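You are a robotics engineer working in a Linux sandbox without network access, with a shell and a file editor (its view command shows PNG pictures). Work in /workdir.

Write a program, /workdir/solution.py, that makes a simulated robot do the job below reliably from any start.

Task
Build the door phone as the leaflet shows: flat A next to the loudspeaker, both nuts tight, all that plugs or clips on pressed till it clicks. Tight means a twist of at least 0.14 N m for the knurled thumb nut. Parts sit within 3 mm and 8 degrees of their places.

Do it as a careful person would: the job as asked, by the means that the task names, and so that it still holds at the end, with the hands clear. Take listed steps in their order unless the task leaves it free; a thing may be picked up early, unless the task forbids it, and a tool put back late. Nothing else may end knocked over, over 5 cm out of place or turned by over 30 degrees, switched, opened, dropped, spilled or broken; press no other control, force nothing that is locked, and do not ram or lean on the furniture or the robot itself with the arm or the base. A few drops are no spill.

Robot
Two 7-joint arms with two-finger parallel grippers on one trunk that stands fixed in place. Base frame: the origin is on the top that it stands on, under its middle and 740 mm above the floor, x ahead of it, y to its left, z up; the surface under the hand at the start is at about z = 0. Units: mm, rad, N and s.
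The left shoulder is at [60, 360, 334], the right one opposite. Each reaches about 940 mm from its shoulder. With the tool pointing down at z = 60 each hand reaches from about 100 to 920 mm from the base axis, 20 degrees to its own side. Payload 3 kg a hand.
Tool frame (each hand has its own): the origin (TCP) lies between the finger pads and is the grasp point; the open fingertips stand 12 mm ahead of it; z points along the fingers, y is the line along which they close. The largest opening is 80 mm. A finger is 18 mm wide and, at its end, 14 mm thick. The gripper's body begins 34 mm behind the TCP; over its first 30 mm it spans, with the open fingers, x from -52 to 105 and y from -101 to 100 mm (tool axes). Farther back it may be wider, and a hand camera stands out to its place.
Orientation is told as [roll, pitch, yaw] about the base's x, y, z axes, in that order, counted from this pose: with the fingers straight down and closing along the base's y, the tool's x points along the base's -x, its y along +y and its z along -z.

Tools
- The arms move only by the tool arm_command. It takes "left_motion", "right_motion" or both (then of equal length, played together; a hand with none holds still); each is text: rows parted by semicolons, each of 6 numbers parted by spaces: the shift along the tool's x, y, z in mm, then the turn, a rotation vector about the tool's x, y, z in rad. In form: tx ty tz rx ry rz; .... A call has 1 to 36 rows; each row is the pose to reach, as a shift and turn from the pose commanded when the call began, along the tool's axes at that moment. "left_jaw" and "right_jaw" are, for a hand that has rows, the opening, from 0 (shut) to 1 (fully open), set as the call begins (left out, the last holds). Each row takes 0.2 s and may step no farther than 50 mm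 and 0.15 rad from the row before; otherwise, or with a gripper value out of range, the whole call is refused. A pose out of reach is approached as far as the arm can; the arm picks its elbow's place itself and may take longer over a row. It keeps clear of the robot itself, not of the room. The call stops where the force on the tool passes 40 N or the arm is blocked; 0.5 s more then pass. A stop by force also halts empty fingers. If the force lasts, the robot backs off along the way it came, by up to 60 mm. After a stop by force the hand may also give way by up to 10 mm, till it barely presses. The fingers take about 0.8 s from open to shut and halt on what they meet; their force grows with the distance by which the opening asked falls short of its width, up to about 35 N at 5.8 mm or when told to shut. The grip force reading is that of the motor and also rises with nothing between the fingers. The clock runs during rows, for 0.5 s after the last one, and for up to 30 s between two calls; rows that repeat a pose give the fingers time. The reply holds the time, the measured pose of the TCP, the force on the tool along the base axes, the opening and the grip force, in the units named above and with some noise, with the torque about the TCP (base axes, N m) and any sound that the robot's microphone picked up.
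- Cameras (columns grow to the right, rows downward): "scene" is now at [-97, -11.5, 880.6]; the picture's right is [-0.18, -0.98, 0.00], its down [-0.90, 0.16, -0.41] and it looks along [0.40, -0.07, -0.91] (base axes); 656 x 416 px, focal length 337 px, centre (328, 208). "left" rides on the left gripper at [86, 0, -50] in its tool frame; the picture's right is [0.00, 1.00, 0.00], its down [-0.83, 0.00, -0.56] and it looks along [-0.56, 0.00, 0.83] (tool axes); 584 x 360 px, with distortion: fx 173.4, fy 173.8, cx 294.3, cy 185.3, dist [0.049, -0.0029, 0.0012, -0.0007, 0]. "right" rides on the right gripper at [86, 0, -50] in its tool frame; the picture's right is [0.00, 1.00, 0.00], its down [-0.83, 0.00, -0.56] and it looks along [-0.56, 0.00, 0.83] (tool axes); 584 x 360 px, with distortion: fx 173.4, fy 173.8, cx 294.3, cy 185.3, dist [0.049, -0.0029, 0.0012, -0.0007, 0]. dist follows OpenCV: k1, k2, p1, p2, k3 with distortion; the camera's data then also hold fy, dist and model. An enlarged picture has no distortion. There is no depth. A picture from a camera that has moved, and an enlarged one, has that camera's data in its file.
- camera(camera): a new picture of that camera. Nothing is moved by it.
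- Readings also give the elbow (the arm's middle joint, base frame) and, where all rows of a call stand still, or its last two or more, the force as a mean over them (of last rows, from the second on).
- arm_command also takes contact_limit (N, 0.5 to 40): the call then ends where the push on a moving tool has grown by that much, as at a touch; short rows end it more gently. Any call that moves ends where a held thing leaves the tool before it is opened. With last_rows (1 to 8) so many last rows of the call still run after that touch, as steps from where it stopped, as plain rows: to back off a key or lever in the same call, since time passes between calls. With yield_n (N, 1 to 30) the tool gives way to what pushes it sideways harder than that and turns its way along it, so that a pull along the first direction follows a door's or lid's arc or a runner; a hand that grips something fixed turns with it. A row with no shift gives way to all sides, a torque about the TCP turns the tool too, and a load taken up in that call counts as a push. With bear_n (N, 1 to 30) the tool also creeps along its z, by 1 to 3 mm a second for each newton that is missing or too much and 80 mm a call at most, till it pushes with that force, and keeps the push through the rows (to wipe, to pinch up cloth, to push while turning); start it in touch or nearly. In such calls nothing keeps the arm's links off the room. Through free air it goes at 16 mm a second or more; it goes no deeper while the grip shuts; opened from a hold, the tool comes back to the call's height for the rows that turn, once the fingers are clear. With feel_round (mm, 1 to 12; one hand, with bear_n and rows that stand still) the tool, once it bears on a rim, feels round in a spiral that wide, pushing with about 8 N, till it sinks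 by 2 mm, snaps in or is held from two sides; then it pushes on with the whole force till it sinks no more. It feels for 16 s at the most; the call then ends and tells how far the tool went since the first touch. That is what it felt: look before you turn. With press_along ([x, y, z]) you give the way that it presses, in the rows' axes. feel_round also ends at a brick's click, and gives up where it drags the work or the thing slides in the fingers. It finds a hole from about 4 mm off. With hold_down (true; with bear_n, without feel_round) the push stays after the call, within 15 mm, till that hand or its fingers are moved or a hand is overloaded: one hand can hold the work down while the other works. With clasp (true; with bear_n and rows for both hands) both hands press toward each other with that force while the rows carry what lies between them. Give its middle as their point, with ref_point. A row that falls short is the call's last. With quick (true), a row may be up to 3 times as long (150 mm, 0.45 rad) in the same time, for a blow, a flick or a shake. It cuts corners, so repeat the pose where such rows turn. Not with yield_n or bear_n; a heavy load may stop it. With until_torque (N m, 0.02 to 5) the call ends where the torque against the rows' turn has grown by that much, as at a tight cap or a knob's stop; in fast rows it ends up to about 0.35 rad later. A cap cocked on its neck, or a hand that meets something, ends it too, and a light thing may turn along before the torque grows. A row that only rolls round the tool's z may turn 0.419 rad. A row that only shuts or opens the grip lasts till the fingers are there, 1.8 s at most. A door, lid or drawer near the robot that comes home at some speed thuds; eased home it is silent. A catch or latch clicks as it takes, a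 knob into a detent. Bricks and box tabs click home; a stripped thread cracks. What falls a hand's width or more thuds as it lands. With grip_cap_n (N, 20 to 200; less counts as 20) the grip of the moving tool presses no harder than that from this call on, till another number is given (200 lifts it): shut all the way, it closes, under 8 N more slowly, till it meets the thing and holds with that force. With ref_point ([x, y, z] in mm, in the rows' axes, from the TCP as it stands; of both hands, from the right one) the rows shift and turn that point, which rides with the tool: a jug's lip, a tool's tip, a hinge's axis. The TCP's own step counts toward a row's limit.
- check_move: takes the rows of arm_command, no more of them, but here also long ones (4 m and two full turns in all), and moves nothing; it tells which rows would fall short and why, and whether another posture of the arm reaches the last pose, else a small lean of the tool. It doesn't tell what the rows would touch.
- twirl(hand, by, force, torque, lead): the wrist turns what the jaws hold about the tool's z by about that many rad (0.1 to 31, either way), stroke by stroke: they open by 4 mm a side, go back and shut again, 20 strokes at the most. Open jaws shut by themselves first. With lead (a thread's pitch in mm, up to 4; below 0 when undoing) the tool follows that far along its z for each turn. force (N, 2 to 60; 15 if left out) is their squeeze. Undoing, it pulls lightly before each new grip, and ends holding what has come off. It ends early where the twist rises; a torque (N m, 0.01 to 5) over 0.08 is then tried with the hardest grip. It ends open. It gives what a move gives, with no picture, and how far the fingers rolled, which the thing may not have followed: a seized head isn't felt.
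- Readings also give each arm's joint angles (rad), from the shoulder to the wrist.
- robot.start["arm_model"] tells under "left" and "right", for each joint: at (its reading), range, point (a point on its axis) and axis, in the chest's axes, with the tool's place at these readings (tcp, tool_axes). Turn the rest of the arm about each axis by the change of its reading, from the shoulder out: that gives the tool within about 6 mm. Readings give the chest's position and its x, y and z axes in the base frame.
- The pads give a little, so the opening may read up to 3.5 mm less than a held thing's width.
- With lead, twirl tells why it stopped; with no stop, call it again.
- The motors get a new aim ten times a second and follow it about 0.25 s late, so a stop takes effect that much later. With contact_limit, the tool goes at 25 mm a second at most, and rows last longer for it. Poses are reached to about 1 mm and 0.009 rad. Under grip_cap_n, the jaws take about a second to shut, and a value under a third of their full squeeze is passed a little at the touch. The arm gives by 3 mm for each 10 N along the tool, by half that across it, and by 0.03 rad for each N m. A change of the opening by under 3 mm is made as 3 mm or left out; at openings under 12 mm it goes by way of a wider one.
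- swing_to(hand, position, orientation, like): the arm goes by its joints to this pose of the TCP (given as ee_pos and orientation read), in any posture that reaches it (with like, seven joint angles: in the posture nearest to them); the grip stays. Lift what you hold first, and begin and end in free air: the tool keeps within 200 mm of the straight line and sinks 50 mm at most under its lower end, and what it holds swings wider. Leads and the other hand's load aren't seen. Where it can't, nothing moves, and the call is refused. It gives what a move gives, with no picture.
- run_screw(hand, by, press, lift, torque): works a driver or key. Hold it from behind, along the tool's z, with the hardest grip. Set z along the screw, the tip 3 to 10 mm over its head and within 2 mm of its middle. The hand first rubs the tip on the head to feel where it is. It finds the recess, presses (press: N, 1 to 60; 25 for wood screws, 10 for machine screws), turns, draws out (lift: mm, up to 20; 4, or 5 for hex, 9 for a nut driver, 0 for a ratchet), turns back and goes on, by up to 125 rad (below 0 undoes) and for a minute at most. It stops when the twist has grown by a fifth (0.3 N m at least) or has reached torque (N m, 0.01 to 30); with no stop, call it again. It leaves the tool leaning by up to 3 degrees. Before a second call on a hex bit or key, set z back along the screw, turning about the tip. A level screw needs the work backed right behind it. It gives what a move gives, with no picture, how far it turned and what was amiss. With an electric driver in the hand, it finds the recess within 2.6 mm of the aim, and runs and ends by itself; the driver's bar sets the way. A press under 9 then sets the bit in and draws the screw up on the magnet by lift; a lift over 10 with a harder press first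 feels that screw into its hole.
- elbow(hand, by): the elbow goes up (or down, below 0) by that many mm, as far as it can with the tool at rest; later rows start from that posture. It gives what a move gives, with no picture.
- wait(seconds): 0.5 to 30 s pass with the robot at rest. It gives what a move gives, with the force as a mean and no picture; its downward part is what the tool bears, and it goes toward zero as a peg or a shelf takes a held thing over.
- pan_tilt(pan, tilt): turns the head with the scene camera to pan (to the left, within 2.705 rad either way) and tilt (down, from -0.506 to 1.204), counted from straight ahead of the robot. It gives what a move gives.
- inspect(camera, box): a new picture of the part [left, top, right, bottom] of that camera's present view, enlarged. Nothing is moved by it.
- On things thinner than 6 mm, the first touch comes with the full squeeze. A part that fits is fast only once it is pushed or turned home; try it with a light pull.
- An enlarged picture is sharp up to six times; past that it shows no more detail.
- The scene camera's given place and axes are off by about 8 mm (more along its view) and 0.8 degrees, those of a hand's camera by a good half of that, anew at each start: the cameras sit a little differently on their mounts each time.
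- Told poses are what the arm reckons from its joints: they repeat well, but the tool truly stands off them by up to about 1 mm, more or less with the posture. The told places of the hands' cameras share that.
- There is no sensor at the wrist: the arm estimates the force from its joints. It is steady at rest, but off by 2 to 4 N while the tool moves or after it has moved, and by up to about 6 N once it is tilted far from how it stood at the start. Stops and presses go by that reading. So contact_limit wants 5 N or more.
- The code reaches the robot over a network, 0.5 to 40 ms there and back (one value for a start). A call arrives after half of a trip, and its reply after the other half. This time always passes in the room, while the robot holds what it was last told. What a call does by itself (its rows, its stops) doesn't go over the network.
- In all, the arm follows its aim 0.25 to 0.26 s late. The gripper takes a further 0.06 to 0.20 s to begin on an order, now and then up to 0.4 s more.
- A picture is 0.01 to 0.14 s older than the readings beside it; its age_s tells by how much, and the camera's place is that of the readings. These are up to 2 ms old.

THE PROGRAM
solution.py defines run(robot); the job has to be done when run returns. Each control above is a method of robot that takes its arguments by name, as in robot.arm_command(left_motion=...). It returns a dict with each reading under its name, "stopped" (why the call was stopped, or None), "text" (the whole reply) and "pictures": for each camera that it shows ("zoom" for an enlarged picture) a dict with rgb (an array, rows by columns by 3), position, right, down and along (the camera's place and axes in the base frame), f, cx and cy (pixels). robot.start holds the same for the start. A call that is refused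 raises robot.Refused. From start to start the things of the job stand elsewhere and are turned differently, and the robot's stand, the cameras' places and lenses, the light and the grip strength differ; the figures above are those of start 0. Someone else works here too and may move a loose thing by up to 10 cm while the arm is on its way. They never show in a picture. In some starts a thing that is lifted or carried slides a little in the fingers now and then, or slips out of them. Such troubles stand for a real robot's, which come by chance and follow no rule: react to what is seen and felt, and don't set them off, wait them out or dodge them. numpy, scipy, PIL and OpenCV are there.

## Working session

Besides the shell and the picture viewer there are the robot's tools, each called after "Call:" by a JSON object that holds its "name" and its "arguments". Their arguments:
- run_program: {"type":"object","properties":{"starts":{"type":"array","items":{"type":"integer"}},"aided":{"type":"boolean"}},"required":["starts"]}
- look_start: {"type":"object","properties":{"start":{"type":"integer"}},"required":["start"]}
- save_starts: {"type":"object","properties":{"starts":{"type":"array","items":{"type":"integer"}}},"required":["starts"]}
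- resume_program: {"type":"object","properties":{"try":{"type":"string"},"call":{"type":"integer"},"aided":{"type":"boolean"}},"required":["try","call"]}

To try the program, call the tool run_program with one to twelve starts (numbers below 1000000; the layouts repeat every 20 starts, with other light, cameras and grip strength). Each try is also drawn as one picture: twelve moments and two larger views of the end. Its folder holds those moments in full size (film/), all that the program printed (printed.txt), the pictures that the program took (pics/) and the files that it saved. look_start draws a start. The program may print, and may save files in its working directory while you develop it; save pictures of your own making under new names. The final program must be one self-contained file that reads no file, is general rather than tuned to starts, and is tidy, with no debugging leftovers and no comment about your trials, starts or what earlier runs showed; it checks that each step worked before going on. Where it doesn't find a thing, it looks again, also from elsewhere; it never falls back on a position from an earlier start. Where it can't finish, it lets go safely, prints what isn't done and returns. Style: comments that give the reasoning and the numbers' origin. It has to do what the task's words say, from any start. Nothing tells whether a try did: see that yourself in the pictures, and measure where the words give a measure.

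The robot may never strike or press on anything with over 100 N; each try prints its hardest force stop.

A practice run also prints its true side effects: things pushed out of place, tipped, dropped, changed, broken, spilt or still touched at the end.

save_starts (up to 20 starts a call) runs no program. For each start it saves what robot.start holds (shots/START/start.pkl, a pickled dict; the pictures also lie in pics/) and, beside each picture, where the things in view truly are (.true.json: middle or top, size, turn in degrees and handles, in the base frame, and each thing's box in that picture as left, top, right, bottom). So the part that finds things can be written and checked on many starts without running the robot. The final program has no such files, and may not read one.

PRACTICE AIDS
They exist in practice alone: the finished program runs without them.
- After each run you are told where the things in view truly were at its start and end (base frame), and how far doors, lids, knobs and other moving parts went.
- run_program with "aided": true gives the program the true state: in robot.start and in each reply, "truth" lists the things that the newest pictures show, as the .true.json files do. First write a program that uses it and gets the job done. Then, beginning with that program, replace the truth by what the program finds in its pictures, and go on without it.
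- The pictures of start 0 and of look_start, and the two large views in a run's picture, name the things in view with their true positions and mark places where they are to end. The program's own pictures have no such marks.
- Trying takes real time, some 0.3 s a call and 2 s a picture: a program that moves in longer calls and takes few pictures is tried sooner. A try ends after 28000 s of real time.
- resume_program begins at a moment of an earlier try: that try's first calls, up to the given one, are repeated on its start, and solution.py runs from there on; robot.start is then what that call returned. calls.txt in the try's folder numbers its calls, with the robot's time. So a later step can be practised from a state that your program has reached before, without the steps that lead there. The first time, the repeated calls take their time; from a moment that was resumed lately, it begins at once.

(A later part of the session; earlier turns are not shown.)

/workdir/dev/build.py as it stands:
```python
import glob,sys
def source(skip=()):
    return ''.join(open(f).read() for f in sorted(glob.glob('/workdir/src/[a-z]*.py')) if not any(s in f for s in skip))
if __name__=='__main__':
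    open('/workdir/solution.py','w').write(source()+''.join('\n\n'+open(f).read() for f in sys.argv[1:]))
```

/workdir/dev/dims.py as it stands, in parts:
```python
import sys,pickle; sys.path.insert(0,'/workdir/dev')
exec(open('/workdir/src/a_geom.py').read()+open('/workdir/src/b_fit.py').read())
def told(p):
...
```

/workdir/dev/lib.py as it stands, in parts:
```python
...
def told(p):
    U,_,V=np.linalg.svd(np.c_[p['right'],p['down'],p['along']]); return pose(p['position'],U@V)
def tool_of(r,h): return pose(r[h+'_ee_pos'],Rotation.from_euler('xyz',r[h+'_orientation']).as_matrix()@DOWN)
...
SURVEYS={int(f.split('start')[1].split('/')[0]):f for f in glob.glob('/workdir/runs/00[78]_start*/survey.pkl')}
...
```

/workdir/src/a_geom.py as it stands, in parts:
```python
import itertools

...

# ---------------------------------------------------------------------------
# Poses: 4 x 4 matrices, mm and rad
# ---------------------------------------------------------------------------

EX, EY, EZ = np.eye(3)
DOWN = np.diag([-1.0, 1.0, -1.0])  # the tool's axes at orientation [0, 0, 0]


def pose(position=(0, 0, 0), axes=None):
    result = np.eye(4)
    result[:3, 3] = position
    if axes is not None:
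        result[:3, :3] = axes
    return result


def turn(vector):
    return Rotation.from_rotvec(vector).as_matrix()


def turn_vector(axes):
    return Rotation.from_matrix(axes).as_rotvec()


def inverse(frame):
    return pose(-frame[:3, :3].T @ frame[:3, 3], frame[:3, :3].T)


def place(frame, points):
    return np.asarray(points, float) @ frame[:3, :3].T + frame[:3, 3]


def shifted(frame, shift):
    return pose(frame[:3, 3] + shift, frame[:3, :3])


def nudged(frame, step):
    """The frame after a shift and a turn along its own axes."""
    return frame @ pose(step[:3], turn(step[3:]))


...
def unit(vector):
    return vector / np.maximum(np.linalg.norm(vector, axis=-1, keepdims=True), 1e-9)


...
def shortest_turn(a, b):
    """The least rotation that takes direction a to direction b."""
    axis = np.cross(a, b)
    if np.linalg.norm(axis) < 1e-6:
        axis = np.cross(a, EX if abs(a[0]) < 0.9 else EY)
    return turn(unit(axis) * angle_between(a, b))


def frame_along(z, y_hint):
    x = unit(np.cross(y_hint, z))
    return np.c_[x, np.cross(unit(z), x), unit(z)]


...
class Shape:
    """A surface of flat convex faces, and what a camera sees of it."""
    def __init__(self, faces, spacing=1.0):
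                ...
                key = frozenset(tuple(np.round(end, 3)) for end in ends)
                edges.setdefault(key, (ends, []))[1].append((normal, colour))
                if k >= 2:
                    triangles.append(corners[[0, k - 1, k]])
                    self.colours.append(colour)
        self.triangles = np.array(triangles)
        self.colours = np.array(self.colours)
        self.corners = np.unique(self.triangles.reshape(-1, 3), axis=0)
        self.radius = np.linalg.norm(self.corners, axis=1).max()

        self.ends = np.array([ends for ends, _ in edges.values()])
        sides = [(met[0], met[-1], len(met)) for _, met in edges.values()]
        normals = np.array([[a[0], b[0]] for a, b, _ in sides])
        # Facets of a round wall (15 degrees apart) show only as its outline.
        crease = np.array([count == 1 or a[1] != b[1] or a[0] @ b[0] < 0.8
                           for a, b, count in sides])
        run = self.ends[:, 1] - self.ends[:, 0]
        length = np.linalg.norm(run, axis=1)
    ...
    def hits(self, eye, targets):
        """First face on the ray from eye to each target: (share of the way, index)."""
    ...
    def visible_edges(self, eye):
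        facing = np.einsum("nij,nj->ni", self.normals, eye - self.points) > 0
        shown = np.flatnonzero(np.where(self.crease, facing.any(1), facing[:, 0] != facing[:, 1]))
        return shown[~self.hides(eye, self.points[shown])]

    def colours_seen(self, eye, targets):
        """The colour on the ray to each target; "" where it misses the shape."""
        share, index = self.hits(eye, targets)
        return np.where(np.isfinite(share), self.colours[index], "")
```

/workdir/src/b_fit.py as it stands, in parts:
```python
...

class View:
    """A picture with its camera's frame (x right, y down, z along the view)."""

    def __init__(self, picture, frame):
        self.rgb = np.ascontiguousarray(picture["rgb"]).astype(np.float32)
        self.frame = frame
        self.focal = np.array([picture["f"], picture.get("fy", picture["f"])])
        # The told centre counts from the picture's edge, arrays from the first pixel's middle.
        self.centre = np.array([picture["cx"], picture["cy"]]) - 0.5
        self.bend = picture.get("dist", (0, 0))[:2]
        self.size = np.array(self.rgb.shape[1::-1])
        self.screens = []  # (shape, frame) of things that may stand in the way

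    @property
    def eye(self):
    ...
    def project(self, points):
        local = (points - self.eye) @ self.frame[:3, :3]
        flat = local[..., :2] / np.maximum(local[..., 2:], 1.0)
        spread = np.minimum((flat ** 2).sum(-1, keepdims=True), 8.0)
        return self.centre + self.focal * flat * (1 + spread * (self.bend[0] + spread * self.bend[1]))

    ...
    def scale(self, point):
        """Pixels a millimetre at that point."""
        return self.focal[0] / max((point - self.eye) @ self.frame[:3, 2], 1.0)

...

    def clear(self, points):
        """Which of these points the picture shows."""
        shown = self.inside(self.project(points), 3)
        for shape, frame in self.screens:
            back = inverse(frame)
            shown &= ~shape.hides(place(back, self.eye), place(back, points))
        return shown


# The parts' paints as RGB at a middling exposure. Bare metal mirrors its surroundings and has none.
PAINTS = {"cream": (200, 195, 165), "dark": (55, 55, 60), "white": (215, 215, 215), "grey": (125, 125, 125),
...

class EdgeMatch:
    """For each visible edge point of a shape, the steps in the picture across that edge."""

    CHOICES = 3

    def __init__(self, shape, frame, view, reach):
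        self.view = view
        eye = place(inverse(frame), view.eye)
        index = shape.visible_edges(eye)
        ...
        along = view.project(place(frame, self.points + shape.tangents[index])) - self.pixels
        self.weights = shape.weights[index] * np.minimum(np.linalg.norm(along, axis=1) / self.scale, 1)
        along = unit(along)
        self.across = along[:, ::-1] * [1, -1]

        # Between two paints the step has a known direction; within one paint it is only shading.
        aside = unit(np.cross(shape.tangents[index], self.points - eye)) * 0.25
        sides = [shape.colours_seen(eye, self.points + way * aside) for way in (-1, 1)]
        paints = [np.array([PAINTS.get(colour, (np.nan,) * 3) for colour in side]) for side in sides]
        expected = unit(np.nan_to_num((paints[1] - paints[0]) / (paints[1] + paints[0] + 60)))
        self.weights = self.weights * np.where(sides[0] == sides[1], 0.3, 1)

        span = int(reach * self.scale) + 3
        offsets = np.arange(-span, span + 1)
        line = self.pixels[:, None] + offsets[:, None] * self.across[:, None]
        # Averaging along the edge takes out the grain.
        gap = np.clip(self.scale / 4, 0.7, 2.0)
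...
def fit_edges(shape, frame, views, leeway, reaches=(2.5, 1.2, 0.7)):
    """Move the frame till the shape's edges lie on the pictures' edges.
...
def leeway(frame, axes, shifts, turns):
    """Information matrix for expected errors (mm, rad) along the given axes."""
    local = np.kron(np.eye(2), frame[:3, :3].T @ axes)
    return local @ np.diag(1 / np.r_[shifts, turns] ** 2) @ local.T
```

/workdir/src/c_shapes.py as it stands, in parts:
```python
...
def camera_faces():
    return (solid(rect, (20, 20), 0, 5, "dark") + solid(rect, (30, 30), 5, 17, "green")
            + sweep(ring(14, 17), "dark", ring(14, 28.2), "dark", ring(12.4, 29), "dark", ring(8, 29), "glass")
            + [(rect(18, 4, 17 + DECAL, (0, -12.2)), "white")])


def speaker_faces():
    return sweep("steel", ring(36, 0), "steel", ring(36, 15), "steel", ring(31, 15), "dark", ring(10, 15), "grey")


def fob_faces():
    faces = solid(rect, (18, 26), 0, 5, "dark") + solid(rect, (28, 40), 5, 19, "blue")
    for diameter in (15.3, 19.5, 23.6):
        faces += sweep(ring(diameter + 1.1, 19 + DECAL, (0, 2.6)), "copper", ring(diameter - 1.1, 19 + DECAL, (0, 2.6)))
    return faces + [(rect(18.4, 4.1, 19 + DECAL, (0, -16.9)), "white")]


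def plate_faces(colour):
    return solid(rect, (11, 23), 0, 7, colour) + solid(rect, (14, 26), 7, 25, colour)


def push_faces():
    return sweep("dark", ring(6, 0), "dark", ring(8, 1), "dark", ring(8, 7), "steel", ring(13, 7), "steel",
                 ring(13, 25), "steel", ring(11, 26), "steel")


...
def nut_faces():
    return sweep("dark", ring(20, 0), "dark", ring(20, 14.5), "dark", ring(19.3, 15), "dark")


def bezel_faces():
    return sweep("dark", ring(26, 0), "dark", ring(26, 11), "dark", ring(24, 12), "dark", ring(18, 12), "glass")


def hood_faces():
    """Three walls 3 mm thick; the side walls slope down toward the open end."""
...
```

View /workdir/v/a.png

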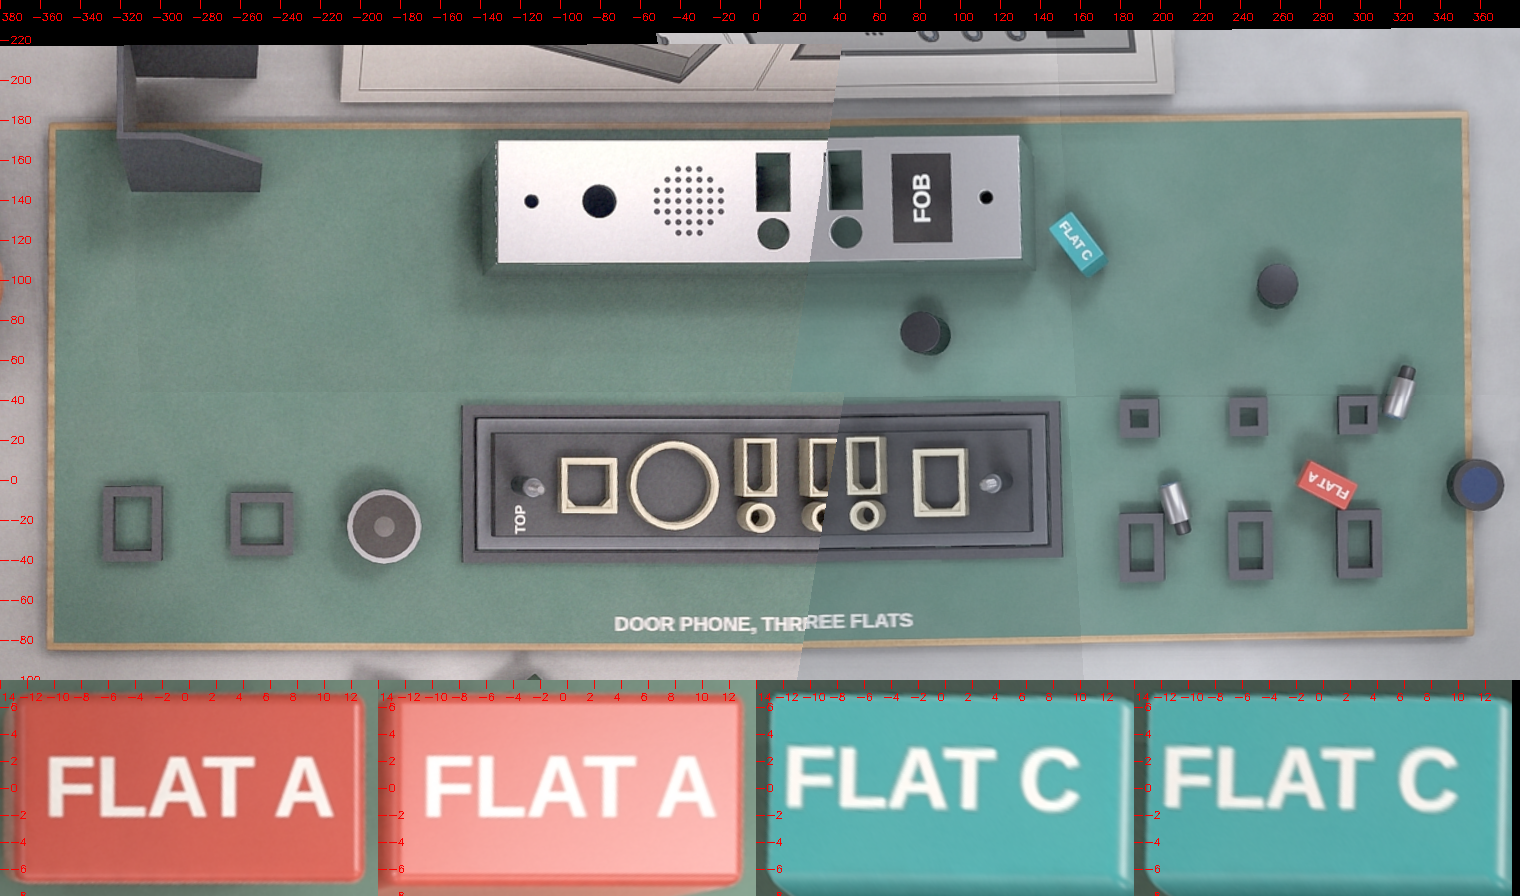

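```bash
cd /workdir
python3 - <<'E'
s=open('/workdir/src/b_fit.py').read()
old=s[s.index("# The parts' paints as RGB"):s.index("class EdgeMatch")]
new='''# Each paint's RGB at a middling exposure, and how dim or bright it gets in shade or glare.
PAINTS = {"dark": ((48, 50, 54), 0, 85), "grey": ((86, 84, 86), 55, 140), "steel": ((150, 150, 154), 55, 255),
          "white": ((205, 205, 208), 110, 255), "cream": ((165, 158, 138), 80, 240), "glass": ((46, 57, 92), 30, 130),
          "red": ((181, 68, 64), 35, 210), "yellow": ((206, 170, 50), 45, 210), "teal": ((61, 155, 167), 40, 200),
          "blue": ((72, 94, 160), 35, 180), "green": ((67, 96, 85), 25, 140), "copper": ((140, 95, 110), 60, 190)}
PAINT_NUMBER = {name: number for number, name in enumerate(PAINTS)}
EDGE_WAYS = 8


def chroma(rgb):
    """Colour ratios that stay the same in light and shade."""
    levels = np.log(np.asarray(rgb, np.float32) + 15)
    return levels[..., 0] - levels[..., 1], levels[..., 2] - levels[..., 1]


def likeness(rgb, paint):
    """From 0 to 1: how well each pixel passes for that paint."""
    typical, dimmest, brightest = PAINTS[paint]
    (a, b), (want_a, want_b) = chroma(rgb), chroma(typical)
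    size = np.hypot(want_a, want_b)
    # Glare and deep shade wash a colour out, to about half of its strength.
    strength = np.clip((a * want_a + b * want_b) / max(size ** 2, 1e-4), 0.55, 1.35)
    miss = ((a - strength * want_a) ** 2 + (b - strength * want_b) ** 2) / (0.1 + 0.08 * size) ** 2
    level = rgb.mean(-1)
    return np.exp(-0.5 * (miss + ((level - np.clip(level, dimmest, brightest)) / 12) ** 2))


def edge_maps(rgb):
    """From 0 to 1, for each of eight directions: is there a step across it near this pixel?"""
    levels = cv2.GaussianBlur(np.log(rgb + 30), (0, 0), 0.8)
    dx, dy = (cv2.Sobel(levels, -1, *order, scale=1 / 8) for order in ((1, 0), (0, 1)))
    xx, xy, yy = (dx * dx).sum(2), (dx * dy).sum(2), (dy * dy).sum(2)
    # Grain and soft shadows stay under 0.03 a pixel; a part's outline has 0.12 and more.
    strength = np.clip((np.sqrt(xx + yy) - 0.03) / 0.1, 0, 1)
    maps = []
    for angle in np.arange(EDGE_WAYS) * 2 * np.pi / EDGE_WAYS:
        aligned = ((xx - yy) * np.cos(angle) + 2 * xy * np.sin(angle)) / (xx + yy + 1e-9)
        maps.append(cv2.blur((strength * np.maximum(aligned, 0) ** 2).astype(np.float32), (3, 3)))
    return maps


'''
s=s.replace(old,'')
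s=s.replace("class View:", new+"class View:")
s=s.replace("PAINTS.get(colour, (np.nan,) * 3) for colour in side","PAINTS[colour][0] if colour not in (\"\", \"steel\") else (np.nan,) * 3 for colour in side")
s=s.replace("""        self.screens = []  # (shape, frame) of things that may stand in the way
""","""        self.screens = []  # (shape, frame) of things that may stand in the way
        self.known_cues = {}
""")
s=s.replace('''    def clear(self, points):''','''    def cues(self, point, cell):
        """Maps of edges and paints, with pixels of about cell mm at that point; and their scale."""
        shrink = 1 / max(1, round(self.scale(point) * cell))
        if shrink not in self.known_cues:
            rgb = cv2.resize(self.rgb, None, fx=shrink, fy=shrink, interpolation=cv2.INTER_AREA)
            smooth = cv2.GaussianBlur(rgb, (0, 0), 0.7)
            maps = np.float32(edge_maps(rgb) + [likeness(smooth, paint) for paint in PAINTS])
            self.known_cues[shrink] = np.pad(maps, ((0, 0), (MARGIN, MARGIN), (MARGIN, MARGIN)))
        return self.known_cues[shrink], shrink

    def clear(self, points):''')
s=s.replace("EDGE_WAYS = 8\n","EDGE_WAYS = 8\nMARGIN = 100  # blank pixels round the maps, for stencils that reach beyond the picture\n")
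s+='''

# ---------------------------------------------------------------------------
# Searching a picture for a shape
# ---------------------------------------------------------------------------


def spread_directions(count):
    height = 1 - (2 * np.arange(count) + 1) / count
    angle = np.arange(count) * np.pi * (3 - np.sqrt(5))
    return np.c_[np.sqrt(1 - height ** 2) * np.cos(angle), np.sqrt(1 - height ** 2) * np.sin(angle), height]


SIGHT_LINES = spread_directions(400)  # 10 degrees apart
EDGE_MARKS, FACE_MARKS, RIM_MARKS = 64, 48, 24


def picked(weights, count):
    """So many indices, spread evenly over the weights."""
    total = np.cumsum(weights)
    return np.searchsorted(total, (np.arange(count) + 0.5) / count * total[-1])


@functools.lru_cache(maxsize=None)
def stencil(shape, sight_line):
    """What to expect of a shape from that side.

    Returns marks on its edges, on its faces and just outside its outline; the
    edges' tangents; and the paint that a face has and its surroundings lack.
    """
    toward = SIGHT_LINES[sight_line]
    eye = shape.middle + toward * max(300, 3 * shape.radius)
    index = shape.visible_edges(eye)
    points, tangents = shape.points[index], shape.tangents[index]
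    aside = np.cross(tangents, unit(eye - points))
    length, aside = shape.weights[index] * np.linalg.norm(aside, axis=1), unit(aside)
    left, right = (shape.colours_seen(eye, points + way * 0.25 * aside) for way in (-1, 1))
    edges = picked(length * np.where(left == right, 0.2, 1), EDGE_MARKS)
    rim = picked(length * ((left == "") != (right == "")), RIM_MARKS)
    outside = points[rim] + aside[rim] * np.where(left[rim] == "", -2.5, 2.5)[:, None]

    axes = frame_along(toward, EY)
    flat = (shape.corners - shape.middle) @ axes
    grid = np.stack(np.meshgrid(*np.linspace(flat.min(0), flat.max(0), 36).T[:2], 0), -1).reshape(-1, 3)
    rays = shape.middle + grid @ axes.T - eye
    share, face = shape.hits(eye, eye + rays)
    hit = np.isfinite(share)
    surface, paints = eye + rays[hit] * share[hit, None], shape.colours[face[hit]]
    # A small patch of its own paint tells more than its area would suggest.
    _, group, area = np.unique(paints, return_inverse=True, return_counts=True)
    order = np.argsort(group, kind="stable")
    faces = order[picked(area[group[order]] ** -0.5, FACE_MARKS)]
    paints = np.r_[paints[faces], np.char.add(left[rim], right[rim])]
    return (np.vstack([points[edges], surface[faces], outside]), tangents[edges],
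            np.array([PAINT_NUMBER[paint] for paint in paints]))


def stencil_scores(shape, view, frames, shifts, cell):
    """How well the picture bears out each frame (rows) after each shift (columns), up to 1."""
    axes, origins = frames[:, :3, :3], frames[:, None, :3, 3]
    middle = (axes @ shape.middle).mean(0) + origins.mean((0, 1))
    lines = ((view.eye - middle) @ axes @ SIGHT_LINES.T).argmax(1)
    marks, tangents, paints = (np.array(x) for x in zip(*(stencil(shape, line) for line in lines)))
    marks = marks @ np.swapaxes(axes, 1, 2) + origins
    pixels = view.project(marks)
    along = view.project(marks[:, :EDGE_MARKS] + tangents @ np.swapaxes(axes, 1, 2)) - pixels[:, :EDGE_MARKS]
    ways = np.round(np.arctan2(-along[..., 0], along[..., 1]) / np.pi * EDGE_WAYS).astype(int) % EDGE_WAYS

    maps, shrink = view.cues(middle, cell)
    _, height, width = maps.shape
    cells = np.round((pixels + 0.5) * shrink - 0.5).astype(int) + MARGIN
    cells = np.clip(cells, MARGIN // 2, np.array([width, height]) - 1 - MARGIN // 2)
    steps = np.round((view.project(middle + shifts) - view.project(middle)) * shrink).astype(int)
    steps = np.clip(steps, -MARGIN // 2, MARGIN // 2) @ [1, width]
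    places = np.c_[ways, EDGE_WAYS + paints] * height * width + cells @ [1, width]
    weights = np.repeat([0.5 / EDGE_MARKS, 0.5 / FACE_MARKS, -0.25 / RIM_MARKS], [EDGE_MARKS, FACE_MARKS, RIM_MARKS])
    scores = np.zeros((len(frames), len(shifts)), np.float32)
    for column, weight in zip(places.T, np.float32(weights)):
        scores += weight * maps.ravel().take(column[:, None] + steps)
    return scores


def grid_shifts(reach, step, axes=np.eye(3)):
    """A square of shifts in the plane of the first two axes."""
    ticks = np.arange(-(reach // step), reach // step + 1) * step
    return np.array(list(itertools.product(ticks, ticks, [0]))) @ axes.T


def best_placings(shape, view, frames, shifts, count, cell=0.65):
    """The likeliest few of these frames, each with its best shift, as (score, frame)."""
    frames = np.array(frames)
    scores = stencil_scores(shape, view, frames, shifts, cell)
    order = np.argsort(-scores.max(1))[:count]
    return [(scores[k].max(), shifted(frames[k], shifts[scores[k].argmax()])) for k in order]
'''
open('/workdir/src/b_fit.py','w').write(s)
s=open('/workdir/src/a_geom.py').read()
s=s.replace("import itertools","import functools\nimport itertools")
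s=s.replace("        self.radius = np.linalg.norm(self.corners, axis=1).max()\n","        self.middle = (self.corners.min(0) + self.corners.max(0)) / 2\n        self.radius = np.linalg.norm(self.corners - self.middle, axis=1).max()\n")
open('/workdir/src/a_geom.py','w').write(s)
E
cat > dev/t_search.py <<'E'
from lib import *
M=pickle.load(open('mounts.pkl','rb'))
UP=[EZ]; SIDE=[EX]
SH={'loudspeaker':(speaker_faces(),[EZ],1),'camera':(camera_faces(),[EZ],36),'fob':(fob_faces(),[EZ],36),'red':(plate_faces('red'),[EZ,EX,EY],36),'yellow':(plate_faces('yellow'),[EZ,EX,EY],36),'teal':(plate_faces('teal'),[EZ,EX,EY],36),'nut':(nut_faces(),[EZ],1),'bezel':(bezel_faces(),[EZ],1),'hood':(hood_faces(),[EZ],48),'push':(push_faces(),[EX],36)}
SH={k:(Shape(v[0]),)+v[1:] for k,v in SH.items()}
res={k:[] for k in SH}
for s in map(int,sys.argv[1:]):
    shots,T=pickle.load(open(SURVEYS[s],'rb')); B=np.array([t for t in T if 'board' in t['name']][0]['centre']); t0=time.time()
    V=[View(p,tool_of(r,h)@M[s][h]@inverse(tool_of(r,h))@told(p)) for tag,h,p,r in shots if tag=='survey']
    for k,(sh,ups,n) in SH.items():
        R=[turn(EZ*2*np.pi*i/n)@shortest_turn(u,EZ) for u in ups for i in range(n)]
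        base=np.array([pose(np.r_[-(r@sh.middle)[:2],-(sh.corners@r[2]).min()],r) for r in R]); found=[]
        for x in np.arange(B[0]-200,B[0]+150,36):
            for y in np.arange(B[1]-480,B[1]+480,36):
                z=9 if abs(x-B[0])<135 and abs(y-B[1])<360 else 0; X=np.array([x,y,z])
                v=max(V,key=lambda v:np.min([v.project(X),v.size-v.project(X)]))
                fr=base.copy(); fr[:,:3,3]+=X
                found+=[(sc,F,v) for sc,F in best_placings(sh,v,fr,grid_shifts(18,1.5),1)]
        found.sort(key=lambda f:-f[0]); keep=[]
        for sc,F,v in found:
            if all(np.linalg.norm(F[:3,3]-G[:3,3])>15 for _,G,_ in keep): keep.append((sc,F,v))
            if len(keep)>=(6 if k in('push','nut') else 3): break
        o=[]
        for sc,F,v in keep:
            G,e,_=fit_edges(sh,F,[v],leeway(F,np.eye(3),[3,3,2],[.02,.02,.1]),(2,1.2,.8)); c=place(G,sh.middle)
            t=min(T,key=lambda t:np.linalg.norm(c[:2]-t['centre'][:2])); d=np.linalg.norm(c[:2]-t['centre'][:2])
            o.append('%.2f/%.2f%s'%(sc,e,'*%.1f'%d+('t%d'%t['tilt'] if t['tilt'] else '') if k in t['name'] and d<12 else '('+(t['name'].split()[-1][:4] if d<20 else '')+')'))
        print(s,'%-8s'%k[:7],' '.join(o))
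    print('time',time.time()-t0)
E
cd dev && export OPENBLAS_NUM_THREADS=1 && (python3 t_search.py 3 13 > /tmp/a.txt & python3 t_search.py 5 16 > /tmp/b.txt; wait; cat /tmp/a.txt /tmp/b.txt)
```

```text
3 loudspe  0.75/0.77*2.0 0.51/0.26() 0.40/0.19()
3 camera   0.58/0.61*2.6 0.39/0.29() 0.36/0.34()
3 fob      0.30/0.15*4.3t35 0.30/0.11(beze) 0.26/0.08(beze)
3 red      0.78/0.74*4.6 0.38/0.49() 0.36/0.59()
3 yellow   0.81/0.84*4.3 0.38/0.49() 0.36/0.59()
3 teal     0.67/0.82*4.5 0.46/0.54() 0.38/0.49()
3 nut      0.66/0.33() 0.63/0.73*4.9 0.61/0.87*4.7 0.54/0.27() 0.54/0.38() 0.51/0.32(loud)
3 bezel    0.75/0.82*4.1 0.43/0.20() 0.38/0.21(loud)
3 hood     0.55/0.50() 0.52/0.53() 0.52/0.45()
3 push     0.63/0.52*5.2t90 0.58/0.67*4.2t90 0.56/0.48*2.8t90 0.52/0.23() 0.52/0.42(chas) 0.51/0.25()
time 20.19569182395935
13 loudspe  0.80/0.84*2.9 0.54/0.22() 0.40/0.12()
13 camera   0.37/0.33() 0.37/0.30() 0.36/0.26()
13 fob      0.48/0.29*3.4 0.31/0.08(beze) 0.27/0.10(loud)
13 red      0.66/0.41*2.1t90 0.39/0.91(plat) 0.38/0.39()
13 yellow   0.87/0.91*0.6t3 0.38/0.42() 0.37/0.68()
13 teal     0.63/0.66*0.3 0.46/0.43*7.9 0.37/0.39()
13 nut      0.71/0.87*0.8 0.64/0.37() 0.58/0.74*1.1 0.53/0.25() 0.48/0.36() 0.45/0.24()
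13 bezel    0.75/0.79*2.7 0.38/0.26() 0.36/0.19()
13 hood     0.54/0.61*3.0 0.50/0.43() 0.50/0.49()
13 push     0.66/0.53*1.8t90 0.63/0.56*2.2t90 0.61/0.54*0.8t90 0.55/0.43() 0.52/0.53() 0.52/0.27()
time 18.601011514663696
5 loudspe  0.83/0.85*2.0 0.52/0.29() 0.42/0.20()
5 camera   0.61/0.53*4.1 0.41/0.28() 0.36/0.30()
5 fob      0.40/0.26*4.6t25 0.26/0.09() 0.25/0.11(beze)
5 red      0.77/0.75*2.0t90 0.58/0.34*4.4t90 0.38/0.86(plat)
5 yellow   0.86/0.86*2.0 0.52/0.28*8.8 0.37/0.62()
5 teal     0.64/0.76*1.3 0.47/0.68() 0.43/0.43*6.1
5 nut      0.69/0.85*1.3 0.65/0.79*1.4 0.63/0.41() 0.55/0.27() 0.52/0.40() 0.49/0.38()
5 bezel    0.61/0.79*2.1 0.41/0.26() 0.35/0.25()
5 hood     0.57/0.50() 0.55/0.55() 0.55/0.48()
5 push     0.62/0.53*2.2t90 0.57/0.36() 0.54/0.70*1.1t90 0.54/0.42*2.4t90 0.53/0.32() 0.53/0.28()
time 20.107794523239136
16 loudspe  0.76/0.88*2.2 0.51/0.29() 0.37/0.13()
16 camera   0.52/0.77*2.8 0.38/0.33() 0.36/0.21()
16 fob      0.50/0.53*2.2 0.29/0.10(beze) 0.24/0.18()
16 red      0.83/0.84*2.1t3 0.37/0.33() 0.36/0.61()
16 yellow   0.66/0.32*3.5t90 0.40/0.84(plat) 0.36/0.33()
16 teal     0.60/0.65*3.2 0.45/0.63() 0.37/0.33()
16 nut      0.66/0.39() 0.63/0.68*2.6 0.62/0.65*2.5 0.53/0.39() 0.53/0.28() 0.45/0.28()
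16 bezel    0.75/0.79*2.3 0.42/0.19() 0.34/0.31()
16 hood     0.54/0.43() 0.54/0.47() 0.53/0.56()
16 push     0.67/0.49*2.5t90 0.55/0.31() 0.54/0.32() 0.53/0.28() 0.53/0.44(chas) 0.53/0.25()
time 18.74762201309204
```

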